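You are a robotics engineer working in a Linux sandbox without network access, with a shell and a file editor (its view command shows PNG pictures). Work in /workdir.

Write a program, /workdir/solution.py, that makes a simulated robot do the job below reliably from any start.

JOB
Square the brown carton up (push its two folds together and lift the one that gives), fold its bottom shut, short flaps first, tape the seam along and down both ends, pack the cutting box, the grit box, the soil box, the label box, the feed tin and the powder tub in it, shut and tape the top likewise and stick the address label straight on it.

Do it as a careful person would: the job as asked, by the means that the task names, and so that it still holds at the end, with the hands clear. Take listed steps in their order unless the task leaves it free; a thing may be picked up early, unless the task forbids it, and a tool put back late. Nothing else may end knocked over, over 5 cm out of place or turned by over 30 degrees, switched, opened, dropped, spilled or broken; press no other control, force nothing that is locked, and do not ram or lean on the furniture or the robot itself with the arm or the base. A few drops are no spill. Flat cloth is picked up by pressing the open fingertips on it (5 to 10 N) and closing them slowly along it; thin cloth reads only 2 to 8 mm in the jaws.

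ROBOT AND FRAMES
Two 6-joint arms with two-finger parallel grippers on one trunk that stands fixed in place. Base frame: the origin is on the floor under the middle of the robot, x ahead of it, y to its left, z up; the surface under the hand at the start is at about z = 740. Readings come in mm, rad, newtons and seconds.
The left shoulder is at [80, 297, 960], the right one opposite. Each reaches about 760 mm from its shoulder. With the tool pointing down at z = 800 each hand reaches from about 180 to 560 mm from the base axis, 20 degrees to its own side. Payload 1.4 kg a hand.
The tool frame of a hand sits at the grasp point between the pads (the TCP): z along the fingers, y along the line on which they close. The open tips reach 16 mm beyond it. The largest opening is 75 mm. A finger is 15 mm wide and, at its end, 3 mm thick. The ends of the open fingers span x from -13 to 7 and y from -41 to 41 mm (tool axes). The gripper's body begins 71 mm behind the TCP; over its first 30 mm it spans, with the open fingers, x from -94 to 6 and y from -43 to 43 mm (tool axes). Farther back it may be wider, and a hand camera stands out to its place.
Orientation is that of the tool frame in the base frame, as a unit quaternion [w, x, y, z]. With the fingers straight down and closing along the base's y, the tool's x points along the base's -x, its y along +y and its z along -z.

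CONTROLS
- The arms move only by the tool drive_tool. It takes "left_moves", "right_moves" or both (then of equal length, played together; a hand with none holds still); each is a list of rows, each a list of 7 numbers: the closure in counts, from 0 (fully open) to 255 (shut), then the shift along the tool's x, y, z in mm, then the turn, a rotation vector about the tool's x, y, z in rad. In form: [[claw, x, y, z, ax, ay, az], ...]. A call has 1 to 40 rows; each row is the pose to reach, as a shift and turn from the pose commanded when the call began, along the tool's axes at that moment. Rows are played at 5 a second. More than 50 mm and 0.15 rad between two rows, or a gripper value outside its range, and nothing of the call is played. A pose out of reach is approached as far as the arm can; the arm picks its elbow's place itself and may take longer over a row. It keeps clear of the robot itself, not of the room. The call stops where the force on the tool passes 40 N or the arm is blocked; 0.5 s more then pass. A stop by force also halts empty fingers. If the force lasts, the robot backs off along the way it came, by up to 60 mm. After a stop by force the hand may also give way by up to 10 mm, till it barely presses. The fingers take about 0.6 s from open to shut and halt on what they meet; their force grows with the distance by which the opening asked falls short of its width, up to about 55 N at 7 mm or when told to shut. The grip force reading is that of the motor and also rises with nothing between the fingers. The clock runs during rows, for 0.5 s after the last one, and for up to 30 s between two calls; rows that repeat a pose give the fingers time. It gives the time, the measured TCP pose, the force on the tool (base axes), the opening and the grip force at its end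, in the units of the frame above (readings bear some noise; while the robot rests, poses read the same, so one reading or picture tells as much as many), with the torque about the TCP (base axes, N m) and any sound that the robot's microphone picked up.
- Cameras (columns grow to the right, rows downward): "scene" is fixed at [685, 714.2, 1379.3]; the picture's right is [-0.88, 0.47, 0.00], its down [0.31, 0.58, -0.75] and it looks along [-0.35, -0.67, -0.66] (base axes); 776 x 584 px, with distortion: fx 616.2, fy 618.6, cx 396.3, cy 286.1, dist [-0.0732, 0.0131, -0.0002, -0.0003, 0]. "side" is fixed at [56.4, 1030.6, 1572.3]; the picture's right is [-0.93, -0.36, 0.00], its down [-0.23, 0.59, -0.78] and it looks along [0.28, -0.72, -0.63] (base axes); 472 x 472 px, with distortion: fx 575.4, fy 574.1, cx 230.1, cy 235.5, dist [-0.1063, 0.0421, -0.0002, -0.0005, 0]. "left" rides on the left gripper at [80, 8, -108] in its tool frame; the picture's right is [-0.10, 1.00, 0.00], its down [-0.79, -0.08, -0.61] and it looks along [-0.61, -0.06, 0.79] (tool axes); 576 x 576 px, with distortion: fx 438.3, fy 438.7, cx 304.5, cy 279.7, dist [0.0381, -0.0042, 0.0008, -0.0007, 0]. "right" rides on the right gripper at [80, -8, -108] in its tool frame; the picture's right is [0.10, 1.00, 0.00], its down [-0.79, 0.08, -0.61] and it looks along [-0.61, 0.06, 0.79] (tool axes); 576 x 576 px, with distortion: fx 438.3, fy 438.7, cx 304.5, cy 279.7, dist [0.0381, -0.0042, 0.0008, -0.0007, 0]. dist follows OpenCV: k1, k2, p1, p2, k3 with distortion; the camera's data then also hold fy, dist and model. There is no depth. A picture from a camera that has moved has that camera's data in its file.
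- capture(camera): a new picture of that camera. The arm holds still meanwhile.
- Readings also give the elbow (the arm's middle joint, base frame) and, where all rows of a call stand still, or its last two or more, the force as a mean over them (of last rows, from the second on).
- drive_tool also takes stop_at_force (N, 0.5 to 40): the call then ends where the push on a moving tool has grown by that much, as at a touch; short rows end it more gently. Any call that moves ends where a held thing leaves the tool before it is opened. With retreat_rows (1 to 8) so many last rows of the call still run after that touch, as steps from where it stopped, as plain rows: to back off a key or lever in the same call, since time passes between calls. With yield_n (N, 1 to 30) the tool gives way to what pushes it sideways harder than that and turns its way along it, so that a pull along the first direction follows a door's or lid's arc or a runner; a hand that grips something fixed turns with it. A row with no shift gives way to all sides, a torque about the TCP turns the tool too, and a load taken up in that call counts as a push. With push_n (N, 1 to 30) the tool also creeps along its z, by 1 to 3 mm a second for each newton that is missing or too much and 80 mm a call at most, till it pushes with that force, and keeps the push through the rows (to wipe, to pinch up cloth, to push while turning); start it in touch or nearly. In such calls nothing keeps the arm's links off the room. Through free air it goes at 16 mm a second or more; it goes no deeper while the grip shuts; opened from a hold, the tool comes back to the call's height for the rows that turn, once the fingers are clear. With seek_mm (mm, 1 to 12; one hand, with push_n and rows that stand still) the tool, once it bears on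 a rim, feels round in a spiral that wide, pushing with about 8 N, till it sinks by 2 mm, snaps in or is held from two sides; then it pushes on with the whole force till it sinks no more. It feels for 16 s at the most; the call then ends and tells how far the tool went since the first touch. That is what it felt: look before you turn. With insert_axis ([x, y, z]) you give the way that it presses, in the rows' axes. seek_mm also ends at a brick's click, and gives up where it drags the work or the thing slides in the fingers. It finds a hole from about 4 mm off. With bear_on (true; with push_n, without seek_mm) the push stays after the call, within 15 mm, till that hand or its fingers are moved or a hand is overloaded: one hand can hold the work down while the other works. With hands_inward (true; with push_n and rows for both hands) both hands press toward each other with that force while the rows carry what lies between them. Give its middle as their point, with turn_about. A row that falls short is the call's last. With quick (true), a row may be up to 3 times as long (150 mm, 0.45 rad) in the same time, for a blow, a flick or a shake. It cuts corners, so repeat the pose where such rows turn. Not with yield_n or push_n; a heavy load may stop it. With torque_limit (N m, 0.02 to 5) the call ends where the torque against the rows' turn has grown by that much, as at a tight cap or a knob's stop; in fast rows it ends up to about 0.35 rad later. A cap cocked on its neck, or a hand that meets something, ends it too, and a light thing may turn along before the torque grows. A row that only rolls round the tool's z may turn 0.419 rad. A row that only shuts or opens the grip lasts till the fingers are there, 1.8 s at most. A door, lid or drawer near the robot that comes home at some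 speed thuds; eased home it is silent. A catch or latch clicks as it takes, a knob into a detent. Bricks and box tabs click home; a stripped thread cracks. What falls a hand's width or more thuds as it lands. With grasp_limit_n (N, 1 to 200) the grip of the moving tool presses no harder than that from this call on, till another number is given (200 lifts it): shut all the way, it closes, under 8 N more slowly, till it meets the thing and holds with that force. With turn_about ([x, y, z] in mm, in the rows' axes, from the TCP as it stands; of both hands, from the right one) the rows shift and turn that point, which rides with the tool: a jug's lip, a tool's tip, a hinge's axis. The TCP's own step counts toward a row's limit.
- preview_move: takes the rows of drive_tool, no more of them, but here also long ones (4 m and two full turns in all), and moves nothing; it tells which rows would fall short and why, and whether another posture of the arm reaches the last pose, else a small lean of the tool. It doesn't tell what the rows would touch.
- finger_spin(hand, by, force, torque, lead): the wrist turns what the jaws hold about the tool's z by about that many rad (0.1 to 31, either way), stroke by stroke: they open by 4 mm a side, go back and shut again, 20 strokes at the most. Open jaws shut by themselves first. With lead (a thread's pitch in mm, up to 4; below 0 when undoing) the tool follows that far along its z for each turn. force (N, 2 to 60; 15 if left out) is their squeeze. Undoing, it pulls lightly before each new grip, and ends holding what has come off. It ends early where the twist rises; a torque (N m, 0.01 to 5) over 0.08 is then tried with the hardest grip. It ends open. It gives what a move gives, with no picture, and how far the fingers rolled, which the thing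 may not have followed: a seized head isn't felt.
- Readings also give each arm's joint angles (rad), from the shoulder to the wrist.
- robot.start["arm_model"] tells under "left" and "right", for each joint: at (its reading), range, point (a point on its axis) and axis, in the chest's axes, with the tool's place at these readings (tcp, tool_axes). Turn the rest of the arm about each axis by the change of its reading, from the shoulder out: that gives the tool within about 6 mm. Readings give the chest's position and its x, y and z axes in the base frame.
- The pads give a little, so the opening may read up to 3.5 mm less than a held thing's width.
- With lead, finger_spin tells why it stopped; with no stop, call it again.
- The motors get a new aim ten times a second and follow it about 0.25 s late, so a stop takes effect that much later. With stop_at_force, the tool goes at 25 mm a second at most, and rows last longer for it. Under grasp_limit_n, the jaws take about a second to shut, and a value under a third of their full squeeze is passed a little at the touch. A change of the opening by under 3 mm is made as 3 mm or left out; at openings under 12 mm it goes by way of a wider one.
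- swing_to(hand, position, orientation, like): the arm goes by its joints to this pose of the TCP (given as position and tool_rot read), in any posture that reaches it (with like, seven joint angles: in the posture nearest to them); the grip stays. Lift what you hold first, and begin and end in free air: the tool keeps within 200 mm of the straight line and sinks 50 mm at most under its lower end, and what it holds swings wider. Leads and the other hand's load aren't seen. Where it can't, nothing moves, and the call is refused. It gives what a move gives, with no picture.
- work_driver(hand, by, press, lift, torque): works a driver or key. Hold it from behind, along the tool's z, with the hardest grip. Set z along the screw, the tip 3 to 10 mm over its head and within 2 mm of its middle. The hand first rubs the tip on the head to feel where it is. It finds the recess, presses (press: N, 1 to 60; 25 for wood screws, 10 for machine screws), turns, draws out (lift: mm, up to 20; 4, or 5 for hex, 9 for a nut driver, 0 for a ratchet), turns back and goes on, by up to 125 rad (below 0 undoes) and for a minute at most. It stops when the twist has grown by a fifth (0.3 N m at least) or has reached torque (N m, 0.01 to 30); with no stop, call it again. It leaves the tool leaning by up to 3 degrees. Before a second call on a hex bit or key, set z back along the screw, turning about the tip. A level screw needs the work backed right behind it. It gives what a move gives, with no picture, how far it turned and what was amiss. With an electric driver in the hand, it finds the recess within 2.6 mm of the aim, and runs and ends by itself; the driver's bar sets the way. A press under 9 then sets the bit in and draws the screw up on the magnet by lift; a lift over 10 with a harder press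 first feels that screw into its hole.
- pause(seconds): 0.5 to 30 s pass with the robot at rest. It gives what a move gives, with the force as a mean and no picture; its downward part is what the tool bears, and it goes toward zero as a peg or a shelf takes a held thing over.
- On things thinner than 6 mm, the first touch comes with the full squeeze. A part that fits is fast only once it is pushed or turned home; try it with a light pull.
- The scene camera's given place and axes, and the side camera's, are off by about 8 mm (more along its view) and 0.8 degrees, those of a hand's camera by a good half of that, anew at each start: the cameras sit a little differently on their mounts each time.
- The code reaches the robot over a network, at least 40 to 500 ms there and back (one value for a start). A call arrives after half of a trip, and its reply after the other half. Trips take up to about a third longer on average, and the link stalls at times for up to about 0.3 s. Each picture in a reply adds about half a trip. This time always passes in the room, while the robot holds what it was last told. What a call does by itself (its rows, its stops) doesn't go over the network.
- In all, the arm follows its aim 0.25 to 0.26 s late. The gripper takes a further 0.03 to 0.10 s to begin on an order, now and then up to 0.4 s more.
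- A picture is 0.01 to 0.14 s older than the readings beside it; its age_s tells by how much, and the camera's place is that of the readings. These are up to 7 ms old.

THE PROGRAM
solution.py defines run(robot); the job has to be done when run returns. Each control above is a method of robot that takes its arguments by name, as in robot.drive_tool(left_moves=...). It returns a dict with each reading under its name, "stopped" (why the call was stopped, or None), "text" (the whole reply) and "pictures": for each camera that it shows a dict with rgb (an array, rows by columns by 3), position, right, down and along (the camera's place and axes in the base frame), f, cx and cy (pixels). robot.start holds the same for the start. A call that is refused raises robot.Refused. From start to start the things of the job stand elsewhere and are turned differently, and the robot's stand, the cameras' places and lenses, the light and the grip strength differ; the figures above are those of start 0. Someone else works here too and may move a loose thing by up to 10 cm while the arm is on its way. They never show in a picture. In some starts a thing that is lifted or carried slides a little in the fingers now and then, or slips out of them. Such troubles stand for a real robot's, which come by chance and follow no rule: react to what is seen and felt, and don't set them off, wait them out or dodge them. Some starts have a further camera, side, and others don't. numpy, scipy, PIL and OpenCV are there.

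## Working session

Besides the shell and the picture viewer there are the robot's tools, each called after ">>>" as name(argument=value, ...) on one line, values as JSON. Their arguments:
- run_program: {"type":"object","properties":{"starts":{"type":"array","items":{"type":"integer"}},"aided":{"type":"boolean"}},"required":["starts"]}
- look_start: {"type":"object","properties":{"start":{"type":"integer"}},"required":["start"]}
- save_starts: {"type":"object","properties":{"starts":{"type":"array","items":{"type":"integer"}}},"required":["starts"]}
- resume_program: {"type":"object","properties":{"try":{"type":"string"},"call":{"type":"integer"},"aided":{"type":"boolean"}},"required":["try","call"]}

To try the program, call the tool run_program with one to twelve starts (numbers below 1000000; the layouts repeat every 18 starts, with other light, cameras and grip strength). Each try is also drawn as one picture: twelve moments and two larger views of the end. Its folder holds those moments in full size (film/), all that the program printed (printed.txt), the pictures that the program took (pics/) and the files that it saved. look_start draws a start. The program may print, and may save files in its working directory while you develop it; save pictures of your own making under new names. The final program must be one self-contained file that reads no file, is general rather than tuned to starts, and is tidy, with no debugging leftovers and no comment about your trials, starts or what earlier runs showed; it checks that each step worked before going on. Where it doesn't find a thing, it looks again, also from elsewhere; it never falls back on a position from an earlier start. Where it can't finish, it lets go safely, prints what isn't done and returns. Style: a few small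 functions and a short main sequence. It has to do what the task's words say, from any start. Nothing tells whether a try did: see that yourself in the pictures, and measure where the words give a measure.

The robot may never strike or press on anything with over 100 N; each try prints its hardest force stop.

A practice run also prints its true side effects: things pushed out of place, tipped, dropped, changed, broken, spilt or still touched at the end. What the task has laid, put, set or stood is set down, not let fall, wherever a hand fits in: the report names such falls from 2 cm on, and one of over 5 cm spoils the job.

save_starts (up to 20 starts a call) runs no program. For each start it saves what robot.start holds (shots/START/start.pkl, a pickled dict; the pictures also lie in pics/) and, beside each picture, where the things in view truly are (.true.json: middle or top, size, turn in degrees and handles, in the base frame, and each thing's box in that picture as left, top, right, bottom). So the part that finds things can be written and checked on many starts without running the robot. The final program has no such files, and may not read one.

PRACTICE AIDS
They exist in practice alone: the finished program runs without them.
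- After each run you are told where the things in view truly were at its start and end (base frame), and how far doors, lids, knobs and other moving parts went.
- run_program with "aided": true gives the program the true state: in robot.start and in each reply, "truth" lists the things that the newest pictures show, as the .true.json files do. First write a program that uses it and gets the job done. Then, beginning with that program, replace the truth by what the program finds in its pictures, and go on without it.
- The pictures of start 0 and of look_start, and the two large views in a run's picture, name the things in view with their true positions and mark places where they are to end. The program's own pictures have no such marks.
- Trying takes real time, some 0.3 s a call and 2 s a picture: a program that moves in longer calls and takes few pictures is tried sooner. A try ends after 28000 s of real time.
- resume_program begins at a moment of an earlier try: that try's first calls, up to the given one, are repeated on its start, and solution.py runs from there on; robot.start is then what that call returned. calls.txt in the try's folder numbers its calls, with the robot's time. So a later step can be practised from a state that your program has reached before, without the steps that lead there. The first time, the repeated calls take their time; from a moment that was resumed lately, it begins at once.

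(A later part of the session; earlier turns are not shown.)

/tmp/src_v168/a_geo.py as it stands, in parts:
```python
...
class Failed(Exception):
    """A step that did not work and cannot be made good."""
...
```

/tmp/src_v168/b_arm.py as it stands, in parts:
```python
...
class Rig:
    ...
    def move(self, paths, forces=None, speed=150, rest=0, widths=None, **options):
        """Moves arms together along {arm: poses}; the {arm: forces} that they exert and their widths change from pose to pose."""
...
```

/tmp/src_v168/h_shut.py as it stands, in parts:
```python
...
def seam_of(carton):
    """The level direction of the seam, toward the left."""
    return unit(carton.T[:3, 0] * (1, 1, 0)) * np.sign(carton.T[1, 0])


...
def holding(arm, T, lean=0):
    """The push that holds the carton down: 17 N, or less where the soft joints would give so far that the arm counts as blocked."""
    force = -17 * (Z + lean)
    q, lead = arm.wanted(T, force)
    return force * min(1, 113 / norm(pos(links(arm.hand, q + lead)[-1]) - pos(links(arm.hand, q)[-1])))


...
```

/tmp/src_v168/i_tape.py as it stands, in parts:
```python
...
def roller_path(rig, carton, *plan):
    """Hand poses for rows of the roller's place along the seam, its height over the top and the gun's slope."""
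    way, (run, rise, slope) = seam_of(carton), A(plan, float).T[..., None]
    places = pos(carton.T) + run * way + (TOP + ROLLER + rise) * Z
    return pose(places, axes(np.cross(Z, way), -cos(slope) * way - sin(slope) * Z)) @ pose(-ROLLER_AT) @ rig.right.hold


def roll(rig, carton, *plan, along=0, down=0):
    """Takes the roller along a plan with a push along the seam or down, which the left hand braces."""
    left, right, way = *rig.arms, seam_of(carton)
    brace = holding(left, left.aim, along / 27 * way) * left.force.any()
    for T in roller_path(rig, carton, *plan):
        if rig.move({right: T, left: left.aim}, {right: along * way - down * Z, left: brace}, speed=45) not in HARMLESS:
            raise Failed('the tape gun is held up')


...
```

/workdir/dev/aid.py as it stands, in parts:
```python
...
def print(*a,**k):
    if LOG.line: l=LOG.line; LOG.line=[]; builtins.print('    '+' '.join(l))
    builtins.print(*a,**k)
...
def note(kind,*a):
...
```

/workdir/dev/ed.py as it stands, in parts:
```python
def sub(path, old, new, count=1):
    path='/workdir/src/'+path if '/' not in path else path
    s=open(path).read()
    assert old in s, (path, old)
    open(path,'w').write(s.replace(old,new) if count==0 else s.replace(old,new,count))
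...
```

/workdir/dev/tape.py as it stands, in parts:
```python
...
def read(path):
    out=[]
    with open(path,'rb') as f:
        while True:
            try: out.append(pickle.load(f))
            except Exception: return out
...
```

```bash
cd /workdir && nproc && free -g | head -2 && cat dev/aid.py | cut -c1-260
```

```text
2
               total        used        free      shared  buff/cache   available
Mem:               3           0           2           0           0           3
# practice helpers
import resource,copy
LOG=Record(rig=None,gauge=np.eye(4),line=[],keep=True,quiet=False,verbose=False,flaps=0,corner=0)
def out(*a):
    flush(); print(*a)
def flush():
    if LOG.line: builtins.print('    '+' '.join(LOG.line)); LOG.line=[]
import builtins
def print(*a,**k):
    if LOG.line: l=LOG.line; LOG.line=[]; builtins.print('    '+' '.join(l))
    builtins.print(*a,**k)
def ints(v): return ' '.join(f'{x:.0f}' for x in np.ravel(v)).replace('-0','0')
_call=Rig.call
def call(s,name,**k):
    s.n=getattr(s,'n',0)+1; r=_call(s,name,**k); s.last=r; LOG.rig=s
    for t in r.get('truth',[]) if r.get('pictures') else []: s.__dict__.setdefault('truth',{})[t['name'].replace('brown carton ','')]=dict(t,n=s.n,clock=s.clock)
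    if name=='drive_tool':
        extra=[l for l in r['text'].split('\n') if not l.startswith(('left_','right_','chest','clock','stops so far','left joints','right joints'))]
        for l in [l for l in extra if l.replace(', rip','')!='heard: rip']: LOG.quiet or LOG.line.append(f'<{s.n} '+(l.replace('heard: ','')[:26] if l.startswith('heard') else re.sub(r'out of reach, approached as far as the arm can: row.*?: |; short.*|the forc
    return r
Rig.call=call
TRUE={GUN:'green tape gun',FEEDER:'address label'}
def true_numbers(rig,name):
    t=rig.truth.get(TRUE.get(name,name))
    if not t: return None
    T=pose(t['centre'],turn(Z,float(t['yaw'])+90*(name==FEEDER)))
    if name==FEEDER: T=T@inv(LABEL_AT)
    return getattr(rig,'gauge',np.eye(4))@T
def truth_of(s):
    import json; t={}
    for f in glob.glob(f'/workdir/shots/{s}/pics/*.true.json'): t.update({x['name'].replace('brown carton ',''):x for x in json.load(open(f))['things']})
    return t
def truth_carton(t):
    th=[v['now'] if k!='back wall' else 180-v['now'] for k,v in t.items() if k.endswith('wall')]
    c=Carton(pose(),np.mean(th) if th else 2); P=[];Q=[]
    for k,n in enumerate(('right','back','left','front')):
        key=n+' wall' if n!='front' else 'brown carton'
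        if key in t: P.append(pos(c.wall(k))); Q.append(t[key]['centre'])
        for j,e in ((k,'bottom'),(k+4,'top')):
            if f'{n} {e} flap' in t:
                v=t[f'{n} {e} flap']; c.flaps[j]=v['now']; P+=[pos(c.flap(j)),apply(c.flap(j),43*Z)]; Q+=[v['pivot'],v['centre']]
    P,Q=A(P),A(Q); R=Rotation.align_vectors(Q-Q.mean(0),P-P.mean(0))[0].as_matrix(); c.T=pose(Q.mean(0)-R@P.mean(0),R); return c
def true_carton(rig,shoot=False):
    if shoot: [rig.shoot(c) for c in rig.fixed]
    last=max(v.get('clock',0) for v in rig.truth.values()); t={k:v for k,v in rig.truth.items() if v.get('clock',0)>last-(.1 if shoot else 9)}; c=truth_carton(t)
    for j in range(8):
        k=('right','back','left','front')[j%4]+(' bottom flap',' top flap')[j//4]
        if k not in t and k in rig.truth: c.flaps[j]=rig.truth[k]['now']
    c.T=getattr(rig,'gauge',np.eye(4))@c.T; return c
def slim(shots):
    o=[]
    for s in shots:
        c=copy.copy(s); c.__dict__={k:v for k,v in vars(s).items() if k not in('spots','looks')}; c.rgb=cv2.imencode('.png',s.rgb)[1]; o.append(c)
    return o
def fat(shots):
    for s in shots: s.rgb=cv2.imdecode(s.rgb,1)
    return shots
def keep(kind,shots,**d):
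    rig=LOG.rig
    if LOG.keep and len(shots)<20: pickle.dump(Record(shots=slim(shots),**d),open(f'/workdir/dev/looks/{rig.tag}_{rig.n:04}_{kind}.pkl','wb'))
def note(kind,*a):
    rig=LOG.rig
    if rig is None: return
    has=bool(getattr(rig,'truth',None)) and hasattr(rig,'gauge')
    try:
        if kind=='cost':
            if a[1]>4 or LOG.verbose or len(a)>2 or a[0][-1]=='>': LOG.line.append(f'{a[0]}:{a[1]:.0f}'+(f'({ints(a[2])})' if len(a)>2 else ''))
        elif kind=='thing':
            name,n,q,shots=a; T=true_numbers(rig,name) if has else None
            e=[0,0,0] if T is None else [*(n[:2]-pos(T)[:2]),0 if SIZES[name][0]==SIZES[name][1] else (n[2]-heading(T[:3,0])+90)%180-90]
            if len(shots)<20 and (np.abs(e).max()>2.5 or q<.22 or LOG.verbose): LOG.line.append(f'[{name[:7]} {rig.n} e{ints(e)} q{100*q:.0f}/{len(shots)}]')
            keep('thing',shots,name=name,found=n,quality=q,true=T)
        elif kind=='carton':
            c,guess,q,shots=a; t=true_carton(rig) if has else c; up=slice(0,4) if c.T[2,2]>0 else slice(4,8); lyingc=abs(c.T[2,2])<.5
            e=norm(pos(c.T)-pos(t.T))>4 or apart(ori(c.T),ori(t.T))>1.5 or q<.55; g=norm(pos(guess.T)-pos(t.T))>9 or apart(ori(guess.T),ori(t.T))>4
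            if not(e or g or LOG.verbose or not has): LOG.line.append(f'c{rig.n}'+(f'({ints(pos(t.T)[:2])} h{heading(t.T[:3,0])%180:.0f} k{t.corner:.0f}'+('' if lyingc else f' f{ints(t.flaps[up])}')+')' if abs(t.flaps-LOG.flaps).max()>6 or abs(t.corner-LOG.cor
            else: out(f'  c{rig.n} at {ints(pos(t.T)[:2])} h{heading(t.T[:3,0])%180:.0f} k{t.corner:.0f}'+(f' f[{ints(t.flaps)}]' if t.corner>20 else '')+f' | guess {ints((pos(guess.T)-pos(t.T)))} r{apart(ori(guess.T),ori(t.T)):.0f} | seen {ints(pos(c.T)-pos(t
            keep('carton',shots,found=c,guess=guess,quality=q,true=t)
        elif kind=='tape':
            LOG.line.append(f'[tape '+' '.join(''.join(str(min(9,int(10*v))) for v in r) for r in a[0])+']'); keep('tape',a[2],carton=a[1])
        elif kind=='label':
            LOG.line.append(f'[label {ints(a[0])} q{100*a[1]:.0f}]'); keep('label',a[2],found=a[0],quality=a[1])
        elif kind=='grip':
            if abs(a[1]-a[2])>3.5: LOG.line.append(f'[grip {a[0]} {a[1]:.0f}/{a[2]:.0f}]')
        else: LOG.line.append(f'[{kind} '+' '.join(ints(x) if not isinstance(x,str) else x for x in a)+']')
    except Exception as e: out('note failed',kind,repr(e))
def stamp(r): return f"{r.get('clock',0):.2f}_{r['left_position'][0]:.1f}_{r['right_position'][0]:.1f}"
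def save(rig,scene,i,**more):
    if 'left_position' not in rig.last or 'clock' not in rig.last: rig.wait(.5)
    d={k:v for k,v in vars(rig).items() if k not in('robot','last','shots')}; pickle.dump((d,scene,i,more),open(f'/workdir/dev/states/{rig.tag}_{i}_{rig.n}_{stamp(rig.last)}.pkl','wb'))
def load(robot,pat=None):
    fs=sorted(glob.glob(f'/workdir/dev/states/{pat or "*"}.pkl'),key=os.path.getmtime)[::-1]; num=lambda s:A(s.split('_')[-3:],float)
    f=fs[0] if pat else min(fs,key=lambda f:norm(num(f[:-4])-num(stamp(robot.start))))
    if not pat: print('=== load',os.path.basename(f),stamp(robot.start))
    d,scene,i,more=pickle.load(open(f,'rb')); rig=Rig.__new__(Rig); rig.__dict__.update(d); rig.robot=robot; rig.heard=set(); rig.errors={n:rig.error[k] for n,k in SLOTS.items()}; [(setattr(a,'error',rig.errors[a.hand]),a.__dict__.setdefault('held',None)) for 
    if not hasattr(scene,'fixtures'): scene.fixtures=[scene.board,box(pose((400,min(scene.home[1,3]-265 if scene.home is not None else -650,-650)-200,1100)),(1600,400,1200))]; scene.handy=scene.things[GUN].T
    [t.__dict__.setdefault('shifts',0) for t in scene.things.values()]
    if robot: rig.take(robot.start); rig.last=robot.start
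    LOG.rig=rig; return rig,scene,i
def begin(robot):
    if robot.start.get('clock',0)>0: return load(robot)
    rig=Rig(robot); rig.truth={t['name'].replace('brown carton ',''):dict(t,n=0) for t in robot.start.get('truth',[])}
    cam=robot.start['pictures']['scene']['position']; rig.tag=f'{int(round(cam[0]*10))}'
    scene=find_things(rig); c=pos(scene.carton.T)
    lay=int(np.argmin([norm(A(truth_of(i).get('brown carton',{'centre':[0]*3})['centre'])[:2]+[0,-85]-c[:2])+sum(norm(A(truth_of(i)[n]['centre'])-pos(scene.things[n].T)) if n in truth_of(i) else 15 for n in GOODS) for i in range(18)]))
    rig.tag=f'{lay:02}-{rig.tag}'
    if rig.truth:
        names=[n for n in SIZES if true_numbers(rig,n) is not None and n!=FEEDER]; f=A([pos(scene.things[n].T) for n in names]+[c]); t=A([pos(true_numbers(rig,n)) for n in names]+[pos(true_carton(rig).T)]); f[:,2]=t[:,2]=0
        R=Rotation.align_vectors(f-f.mean(0),t-t.mean(0))[0].as_matrix(); rig.gauge=pose(f.mean(0)-R@t.mean(0),R); worst=norm(apply(rig.gauge,t)-f).max()
    else: worst=0
    out(f'=== {rig.tag} cams {rig.fixed} y{cam[1]:.0f} worst {worst:.0f} near {scene.near:.0f}'); return rig,scene,0
def play(robot,stop=99,retry=True):
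    t0=time.time(); rig,scene,first=begin(robot)
    try:
        for i,step in list(enumerate(STEPS))[first:stop]:
            save(rig,scene,i); out(f'{i} {step.__name__} @{rig.n}'); persist(rig,scene,step) if retry else step(rig,scene)
        save(rig,scene,min(stop,len(STEPS)))
        if stop>=len(STEPS): clear_hands(rig,scene)
        out('DONE',end:='')
    except Failed as e: out('FAILED',rig.n,repr(e))
    finally: out(f'  end @{rig.n} sim {rig.clock:.0f} real {time.time()-t0:.0f} cpu {time.process_time():.0f} mem {resource.getrusage(0).ru_maxrss//1024}')
    return rig,scene
def snap(rig,c):
    p=rig.shoot(c); rig.__dict__.setdefault('shots',[]).append(p); return p
def sheet(ps,cols=4,h=400,name='a'):
    ims=[np.ascontiguousarray((p.rgb if hasattr(p,'rgb') else p)[...,::-1]) for p in ps]; ims=[cv2.resize(i,(i.shape[1]*h//i.shape[0],h),interpolation=cv2.INTER_AREA) for i in ims]
    rows=[np.hstack(ims[i:i+cols]) for i in range(0,len(ims),cols)]; w=max(r.shape[1] for r in rows)
    cv2.imwrite(f'/workdir/pics/{name}.png',np.vstack([np.pad(r,((0,0),(0,w-r.shape[1]),(0,0))) for r in rows]))
def drawn(shot,*sets):
    im=shot.rgb.copy()
    for bs,col in sets:
        for b in bs:
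            P=shot.project(apply(b.T,A(list(itertools.product((-1,1),repeat=3)))*b.half)); cv2.polylines(im,[cv2.convexHull(np.int32(P.clip(-3000,3000)))],True,col)
    return im
def looks(pat):
    for f in sorted(glob.glob(f'/workdir/dev/looks/{pat}.pkl')):
        d=pickle.load(open(f,'rb')); fat(d.shots); d.file=os.path.basename(f)[:-4]; yield d
def brief(rig,tag='',*arms):
    out(f'{tag} [{rig.n}]',' | '.join(f"{a.hand[0]} {ints(apply(a.T,a.point))} e{ints(apply(a.T,a.point)-apply(a.aim,a.point))} r{apart(ori(a.T),ori(a.aim)):.0f} F{ints(a.felt)} w{a.opening:.0f}" for a in arms or rig.arms))
def dirs(p): return [(int(heading(T[:3,2])),int(angle(T[:3,2],-Z)),int(heading(T[:3,0]))) for T in p]
def dataset(pat="*",k=0,n=1):
    for f in sorted(glob.glob(f"/workdir/dev/set/{pat}.pkl"))[k::n]: yield pickle.load(open(f,'rb'))
def trace(cams=(),split=True,when=lambda rig:True):
    """prints the state after every stage of every move"""
    _move=Rig.move
    def move(s,paths,forces=None,widths=None,**k):
        n=max(len(np.reshape(p,(-1,4,4))) for p in paths.values())
        if not when(s) or (n>9 and not forces): return _move(s,paths,forces,widths=widths,**k)
        for i in range(n) if split else [None]:
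            pick=lambda d,sh:d and {a:(v if i is None else np.broadcast_to(v,(n,)+sh)[i]) for a,v in d.items()}
            r=_move(s,pick(paths,(4,4)),pick(forces,(3,)),widths=pick(widths,()),**k)
            t=true_carton(s,True); [snap(s,c) for c in cams]
            brief(s,f'{ints(pos(t.T))} h{heading(t.T[:3,0])%180:.0f} k{t.corner:.0f}'+(f' f[{ints(t.flaps[:4] if t.T[2,2]>0 else t.flaps[4:])}]' if abs(t.T[2,2])>.5 else ''),*paths)
            if r: return r
    Rig.move=move
def gun_state(rig,tag=''):
    rig.shoot('scene'); t=rig.truth['green tape gun']; G=inv(rig.right.T@inv(rig.right.hold))@rig.gauge
    c,h=apply(G,t['centre']),apply(G,t['handles'][0]); out(f'  {tag} @{rig.n} t{rig.clock:.0f} gun {ints(c)} handle {ints(h)} droop {np.degrees(np.arctan2(h[2]-c[2],c[0]-h[0])):.1f} tilt {t.get("tilt")} w{rig.right.opening:.1f} f{rig.last.get("right_grasp_forc
def held_trace():
    """after each move with a load: where the thing truly is in the hand"""
    _move=Rig.move; import lib; _grasp=lib.grasp
    def grasp(rig,scene,arm,name,*a): LOG.held=name; return _grasp(rig,scene,arm,name,*a)
    lib.grasp=grasp
    def move(s,paths,*a,**k):
        arms=[x for x in paths if x.load and LOG.held!=GUN]
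        try: return _move(s,paths,*a,**k)
        finally:
            for arm in arms:
                s.shoot(arm.hand); t=s.truth.get(LOG.held); G=arm.T@inv(arm.hold)
                LOG.line.append(f"{{{s.n} z{G[2,3]-740:.0f} w{arm.opening:.0f} "+(f"{ints(apply(inv(G)@s.gauge,t['centre']))} t{t.get('tilt',0):.0f}/{angle(G[:3,2],Z):.0f}" if t and t['n']==s.n else '?')+'}')
    Rig.move=move
_route=Rig.route
def route(s,arm,start,goal,boxes,partner=None):
    path,cost=_route(s,arm,start,goal,boxes,partner)
    if cost>30 and partner is None and s.robot is not None and hasattr(s,'tag'):
        d={k:v for k,v in vars(s).items() if k not in('robot','last','shots','truth')}
        pickle.dump((d,arm.hand,start,goal,boxes,cost),open(f'/workdir/dev/routes/{s.tag}_{s.n}_{arm.hand}_{cost:.0f}.pkl','wb'))
    return path,cost
Rig.route=route
def load_route(f):
    d,hand,start,goal,boxes,cost=pickle.load(open(f,'rb')); rig=Rig.__new__(Rig); rig.__dict__.update(d); rig.robot=None; rig.errors={n:rig.error[k] for n,k in SLOTS.items()}
    for a in rig.arms: a.error=rig.errors[a.hand]
    return rig,getattr(rig,hand),start,goal,boxes
```

```bash
cd /workdir && cat src/j_pack.py
```

```text
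# ---------------------------------------------------------------- packing

# The places in the carton: away from the robot, and along the seam.
GOODS = {'powder tub': (17, -93), 'label box': (-4, 26), 'feed tin': (54, -49),
         'soil box': (-52, -69), 'cutting box': (-57, 34), 'grit box': (53, 25)}


def spins(item):
    """The turns that leave an item as it is."""
    return pose(R=turn(Z, np.arange(0, 360, 20 if item.half[0] == item.half[1] else 180)))


def grips(item):
    """Hand poses in an item's frame, and how ill each suits."""
    length, width, height = item.half
    ways = A(list(itertools.product(np.r_[-56, -48, -42, -36, -30:31:10], np.unique(A([-1, -.5, 0, .5, 1]) * (length - 12) * (length > width)))))
    points = ways[:, 1:] * X + max(height - 12, 5) * Z
    return placed(points, turn(Y, ways[:, 0]) @ DOWN, (-1, 0, 7)), norm(ways / (50, 40)) ** 2


def reach_costs(rig, arm, poses, boxes, width):
    return rig.strain(arm, poses.reshape(-1, 4, 4), boxes, width=width, partner=False, point=BEYOND).reshape(poses.shape[:-2])


def open_for(item):
    return min(75, 2 * item.half[1] + 30)


def table_holds(rig, arm, item, frames, room, rolls=(0,)):
    """For an item at each of the frames and each grip: the best hand pose and its cost."""
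    rolls = np.repeat(rolls, len(spins(item)))
    stances = np.resize(spins(item), (len(rolls), 4, 4)) @ placed(5 * Z, turn(X, rolls), 5 * Z)
    poses = (frames[:, None] @ stances)[:, None] @ grips(item)[0][:, None]
    costs = np.maximum(*[reach_costs(rig, arm, moved(poses, lift * Z), room, open_for(item)) for lift in (0, 55)]) + (rolls / 8) ** 2
    return np.take_along_axis(poses, costs.argmin(2)[..., None, None, None], 2)[:, :, 0], costs.min(2)


def shaft(carton):
    """Thick walls round the inside of the open carton."""
    return [box(carton.wall(k) @ pose((15 - CARD / 2, 0, np.sign(carton.T[2, 2]) * FLAP / 2)), (30, (WIDTH, LENGTH)[k % 2], HEIGHT + FLAP))
            for k in range(4)]


def packing_paths(rig, arm, item, carton, boxes):
    """For each grip the best way down between the flaps to the item's place, and its cost."""
    (across, along), (_, width, height), frame = GOODS[item.name], item.half, level_frame(carton)
    side, rolls, (holds, dislike) = np.sign(across), A([0, 9, 18]), grips(item)
    edge = (across - side * width, along, TABLE + 9)
    rests = frame @ placed(A(edge), turn(Y, -side * rolls), (-side * width, 0, -height)) @ pose(R=turn(Z, 90))
    finals = (rests[:, None] @ spins(item)).reshape(-1, 4, 4) @ holds[:, None]
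    sides, ends = boxes + shaft(carton)[1::2], shaft(carton)[::2]
    costs = sum(reach_costs(rig, arm, finals, near, 2 * width + 8) for near in (sides, ends)) + np.repeat(rolls / 18, len(spins(item)))
    picks = np.argsort(costs, axis=1)[:, :2]
    finals, costs = np.take_along_axis(finals, picks[..., None, None], 1), np.take_along_axis(costs, picks, 1)
    lifts, shifts, leans = A([(220, 1, 1), (145, 1, .6), (85, 1, .2), (46, 0, 0), (0, 0, 0)]).T[..., None]
    outward = np.cross(unit(pos(frame) - (60, 300 * arm.side, 0)), Z)
    paths = A([pose(pos(finals)[:, :, None] + lifts * Z + shifts * times(ori(frame), (-.4 * across, shift, 0)),
                    rot(np.radians(lean * leans) * outward) @ ori(finals)[:, :, None]) for shift in (-20, 0, 20) for lean in (0, 25)])
    paths = np.moveaxis(paths, 0, 1).reshape(len(holds), -1, 5, 4, 4)
    costs = np.tile(costs, 6) + reach_costs(rig, arm, paths[:, :, :3], sides + ends, 2 * width + 8).max(2) + np.repeat([0, .3] * 3, 2)
    return paths[np.arange(len(holds)), costs.argmin(1)], costs.min(1) + dislike


def spare_places(scene, item, keep_off, near, count):
    """Free places for an item on the table, those nearest to a point first, and how cramped they are."""
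    spots = A(list(itertools.product(range(200, 681, 20), range(-100, 501, 20), (0,) if len(spins(item)) > 2 else (0, 45, 90, 135))), float)
    frames = flat_pose(spots, item.T[2, 3])
    points = apply(frames[:, None], rim(item.half))
    cramped = (np.maximum(0, 26 - clearance(points, scene.boxes(item.name), table=False).min(1)) / 8) ** 2
    cramped += (np.maximum(0, -clearance(points, keep_off, table=False).min(1)) / 4) ** 2 + (np.maximum(0, -scene.on_table(points).min(1)) / 4) ** 2
    cramped += norm(pos(frames) - near) / 200
    best = np.argsort(cramped)[:count // len(spins(item))]
    return frames[best], cramped[best]


def table_takes(rig, item, boxes):
    return {arm: table_holds(rig, arm, item, item.T[None], boxes, (0, -9, 9, -17, 17)) for arm in rig.arms}


def plan_shift(rig, scene, item, takes, keep_off, near, inward=None):
    """An arm, its grip and its path to a spare place, from where the item is easy to take again or to pack."""
    frames, cramped = spare_places(scene, item, keep_off, near, 200)
    puts, options = {arm: table_holds(rig, arm, item, frames, scene.boxes(item.name)) for arm in rig.arms}, []
    onward = np.min([(puts[arm][1] + (inward[arm] if inward else grips(item)[1])).min(1) for arm in rig.arms], axis=0)
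    for arm, (poses, costs) in takes.items():
        total = costs + puts[arm][1] + (onward + cramped)[:, None] + grips(item)[1]
        i, k = np.unravel_index(total.argmin(), total.shape)
        path = moved(puts[arm][0][i, k], A([[55], [1]]) * Z)
        options.append(Record(cost=total[i, k] + 4, arm=arm, grip=inv(item.T) @ poses[0, k], path=path, place=frames[i]))
    return cheapest(rig, scene, item, options)


def cheapest(rig, scene, item, plans):
    """The best of the plans, counting how hard it is for the arm to get from its rest to the item and on from there."""
    for plan in plans:
        over = moved(item.T @ plan.grip, 55 * Z)
        plan.cost += sum(min(40, rig.route(plan.arm, end, over, scene.boxes(item.name), False)[1] / 3) for end in (rest_pose(plan.arm), plan.path[0]))
    return min(plans, key=lambda plan: plan.cost)


def plan_packing(rig, scene, item):
    """An arm, its grip and its path into the carton, or else to a place from where the item can be packed."""
    takes, options, inward = table_takes(rig, item, scene.boxes(item.name)), [], {}
    for arm, (poses, costs) in takes.items():
        paths, inward[arm] = packing_paths(rig, arm, item, scene.carton, scene.room(item.name) + packed_boxes(scene))
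        k = (costs[0] + inward[arm]).argmin()
        options.append(Record(cost=costs[0, k] + inward[arm][k], arm=arm, grip=inv(item.T) @ poses[0, k], path=paths[k], place=None))
    best = cheapest(rig, scene, item, options)
    if best.cost < 15 + 10 * item.shifts:
        return best
    return min(best, plan_shift(rig, scene, item, takes, [], pos(scene.carton.T), inward), key=lambda plan: plan.cost)


def packed_boxes(scene):
    frame = level_frame(scene.carton)
    return [box(frame @ pose((*GOODS[name], TABLE + 8 + SIZES[name][2] / 2), turn(Z, 90)), A(SIZES[name]) - 8) for name in scene.packed]


def easiest(rig, scene, names):
    """The item that is easiest to take, with a liking for the order of the names."""
    def cost(item):
        return min((table_holds(rig, arm, item, item.T[None], scene.boxes(item.name), (0, -17, 17))[1][0] + grips(item)[1]).min()
                   for arm in rig.arms) + 2 * names.index(item.name)
    return min((scene.things[name] for name in names), key=cost)


def grasp(rig, scene, arm, name, grip, width, force):
    """Takes a thing with the hand at a pose in its frame, if it is still in its place; otherwise finds it anew."""
    item, before = scene.things[name], scene.things[name].T

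    def unmoved(seen):
        return seen and norm(pos(seen.T) - pos(before)) < 12 and apart(ori(seen.T), ori(before)) < 10
    arm.width, arm.point = min(75, width + 30), np.zeros(3)
    rig.travel(arm, moved(before @ grip, 55 * Z), scene.boxes(), rest=1)
    seen = refit([rig.shoot(arm.hand)], item)
    if unmoved(seen):
        item.T = between(before, seen.T, .7)
    elif unmoved(see_thing(rig, scene, name)):
        rig.travel(arm, moved(item.T @ grip, 55 * Z), scene.boxes())
    else:
        return False
    rig.move({arm: moved(item.T @ grip, 28 * Z)}, speed=80)
    rig.settle(arm, within=1.5, tries=2)
    rig.move({arm: item.T @ grip}, speed=50)
    rig.settle(arm, within=2, tries=1)
    rig.grip(arm, 0, grasp_limit_n=force)
    note('grip', name, arm.opening, width)  # DEV
    arm.least, arm.hold = width - 9, grip @ pose(pos(inv(item.T @ grip) @ arm.T) * (1, 0, 1))
    if -7 < arm.opening - width < 7 + 28 * abs(grip[2, 1]):
        arm.held = item
        return True
    rig.grip(arm, min(75, width + 30), grasp_limit_n=200)
    rig.move({arm: moved(arm.aim, 55 * Z)})
    see_thing(rig, scene, name)
    return False


def let_go(rig, arm, width):
    arm.held, arm.load, arm.weight = None, [], 0
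    rig.grip(arm, min(75, width), grasp_limit_n=200)


def find_dropped(rig, scene, arm):
    """Finds what has slipped out of a hand, in the carton or on the table."""
    item, T = arm.held, arm.T @ inv(arm.hold)
    item.T = flat_pose(A([*pos(T)[:2], heading(T[:3, 0])]), TABLE + item.half[2])
    let_go(rig, arm, 2 * item.half[1] + 8)
    over = (np.abs(apply(inv(scene.carton.T), pos(T))[:2]) < (LENGTH / 2, WIDTH / 2)).all()
    if over and item.name in GOODS and scene.carton.T[2, 2] < -.5:
        scene.packed.append(scene.things.pop(item.name).name)
    else:
        see_thing(rig, scene, item.name)


def ease_down(rig, arm, goal):
    """Lowers what is held; if it lands on a neighbour, feels round for the gap."""
    rig.move({arm: moved(goal, 12 * Z)}, speed=40, rest=1)
    for bearing in range(0, 720, 80):
        height = arm.T[2, 3] - goal[2, 3]
        if height < 19:
            break
        note('feel', round(height))  # DEV
        rig.move({arm: moved(goal, (height - 12) * Z + times(turn(Z, bearing), (8 + bearing / 60) * X))}, speed=40, rest=1)
    rig.move({arm: moved(arm.aim, (max(goal[2, 3], arm.T[2, 3] - 19) - arm.aim[2, 3]) * Z)}, speed=40, rest=1)


def release(rig, arm, width):
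    """Opens the jaws a little and draws them off; if the thing has come along, sets it down again and opens them wider."""
    at, jaws = moved(arm.aim, max(0, arm.T[2, 3] - arm.aim[2, 3] - 4) * Z), arm.aim[:3, 1]
    for play in (8, 18, 30):
        let_go(rig, arm, width + play)
        rig.move({arm: moved(at, np.outer((20, 50), Z) - 20 * jaws[2] * jaws)}, speed=70)
        if play < 30:
            rig.grip(arm, 0, grasp_limit_n=9)
            if arm.opening < 12:
                return let_go(rig, arm, 0)
            note('came along', arm.opening)  # DEV
            rig.move({arm: at}, speed=60)


def transfer(rig, scene, item, plan):
    """Takes an item and sets it down at the end of the plan's path."""
    arm, (length, width, height) = plan.arm, item.half
    park(rig, rig.other(arm), scene.boxes())
    note('cost', item.name[:4] + arm.hand[0] + ('' if plan.place is None else '>'), plan.cost)  # DEV
    if not grasp(rig, scene, arm, item.name, plan.grip, 2 * width, 9):
        return
    arm.load = [(*apply(inv(plan.grip), x * (length - width) * X), np.hypot(width, height)) for x in (-1, 0, 1)]
    path = plan.path @ inv(plan.grip) @ arm.hold
    rig.move({arm: moved(arm.aim, 55 * Z)}, speed=100)
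    rig.travel(arm, path[0], scene.boxes(item.name), speed=170)
    if plan.place is None:
        rig.move({arm: path[:-2]}, speed=90)
    rig.move({arm: path[-2]}, speed=60)
    rig.settle(arm, within=2, tries=2)
    ease_down(rig, arm, path[-1])
    release(rig, arm, 2 * width)
    if plan.place is None:
        rig.move({arm: path[-3::-1]}, speed=90)
        scene.packed.append(scene.things.pop(item.name).name)
    else:
        item.T, item.shifts = plan.place, item.shifts + scene.carton.flaps.any()


def packing_spot(scene):
    """A free place near the carton's own from where the left hand reaches all of its floor."""
    frames = moved(scene.spot, A(list(itertools.product(range(-40, 21, 10), range(0, 81, 10), [0]))))
    cost = norm(pos(frames) - pos(scene.spot)) / 40 + (np.maximum(0, norm(pos(frames) - (60, 300, 0)) - 478) / 12) ** 2
    cost += crowding(frames, rim(A([90, 125])), scene.room(*GOODS), 35) / 3 + crowding(frames, rim(A([90, 125])), scene.room(), 25)
    cost += crowding(frames, rim(A([90, 125])), [item for name, item in scene.things.items() if name in GOODS], 75) / 20
    return frames[(cost + (np.maximum(0, 95 - scene.on_table(pos(frames))) / 8) ** 2).argmin()]


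def pack(rig, scene):
    for _ in range(20):
        names = [name for name in GOODS if name in scene.things]
        if not names:
            return
        bring(rig, scene, 22, packing_spot(scene))
        item = easiest(rig, scene, names)
        transfer(rig, scene, item, plan_packing(rig, scene, item))
        see_carton(rig, scene, shift=40, flaps=10)
    raise Failed('not all goods are packed')


def working_zone(scene, goal):
    """Boxes round where the carton and the hands will pass."""
    flat = [box(T, (450, 200, 300)) for T in between(scene.carton.T, goal.T, (.5, 1))] + [box(goal.T, (510, 200, 120))]
    return flat + [box(scene.spot @ pose((x, y, TABLE)), (across, along, 200)) for x, y, across, along in ((-35, 0, 330, 290), (0, -5, 94, 354))]


def make_room(rig, scene):
    """Lays the gun ready and moves goods out of the carton's way."""
    fixed = scene.room(GUN, *GOODS)
    scene.spot = work_spot(scene, fixed)
    zone = working_zone(scene, elbow_room(scene, fixed))
    scene.handy = handy_place(rig, scene, zone)
    shift_gun(rig, scene, scene.handy)
    park(rig, rig.right, scene.boxes())
    for _ in range(8):
        names = [name for name, item in scene.things.items() if name in GOODS and clearance(apply(item.T, rim(item.half)), zone, False).min() < -10]
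        if not names:
            return
        item = easiest(rig, scene, names)
        plan = plan_shift(rig, scene, item, table_takes(rig, item, scene.boxes(item.name)), zone, pos(item.T))
        if norm(pos(plan.place) - pos(item.T)) < 15:
            return
        transfer(rig, scene, item, plan)
```

```bash
cd /workdir/dev && cat > /tmp/e.py <<'EOF'
from ed import *
sub('i_tape.py','''    """Takes the roller along a plan with a push along the seam or down, which the left hand braces."""
    left, right, way = *rig.arms, seam_of(carton)
    brace = holding(left, left.aim, along / 27 * way) * left.force.any()
    for T in roller_path(rig, carton, *plan):
        if rig.move({right: T, left: left.aim}, {right: along * way - down * Z, left: brace}, speed=45) not in HARMLESS:
            raise Failed('the tape gun is held up')
''','''    """Takes the roller along a plan with a push along the seam or down, which the left hand braces as firmly as it may."""
    left, right, way = *rig.arms, seam_of(carton)
    brace = holding(left, left.aim, along / 27 * way) * left.force.any()
    for T in roller_path(rig, carton, *plan):
        for _ in range(2):
            stopped = rig.move({right: T, left: left.aim}, {right: along * way - down * Z, left: brace}, speed=45)
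            if 'left hand' not in str(stopped):
                break
            brace = .8 * brace
        if stopped not in HARMLESS:
            raise Failed('the tape gun is held up')
''')
sub('h_shut.py','min(1, 113 /','min(1, 110 /')
EOF
PYTHONPATH=. python3 /tmp/e.py; cd /workdir; python3 dev/build.py && python3 -m pyflakes solution.py 2>/dev/null; python3 -c "
import ast;s=open('/workdir/solution.py').read();ast.parse(s);print('note(' in s, 'DEV' in s)"; head -40 solution.py; rm -rf /tmp/src_v169; cp -r src /tmp/src_v169
```

```text
2401 lines
False False
"""Makes up a flat carton, packs it, tapes it and labels it. Lengths are mm, forces N, frames 4x4 matrices."""
import contextlib
import functools
import heapq
import itertools
import re
from types import SimpleNamespace as Record

import cv2
import numpy as np
from scipy import ndimage, sparse, spatial
from scipy.spatial.transform import Rotation

A = np.array
X, Y, Z = EYE = np.eye(3)
TABLE = 740.


class Failed(Exception):
    """A step that did not work and cannot be made good."""


class Slipped(Failed):
    """What a hand carried has left it."""


# ---------------------------------------------------------------- geometry

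def norm(v):
    return np.linalg.norm(v, axis=-1)


def unit(v):
    return np.asarray(v, float) / (norm(v)[..., None] + 1e-12)


def sin(degrees):
    return np.sin(np.radians(degrees))
```

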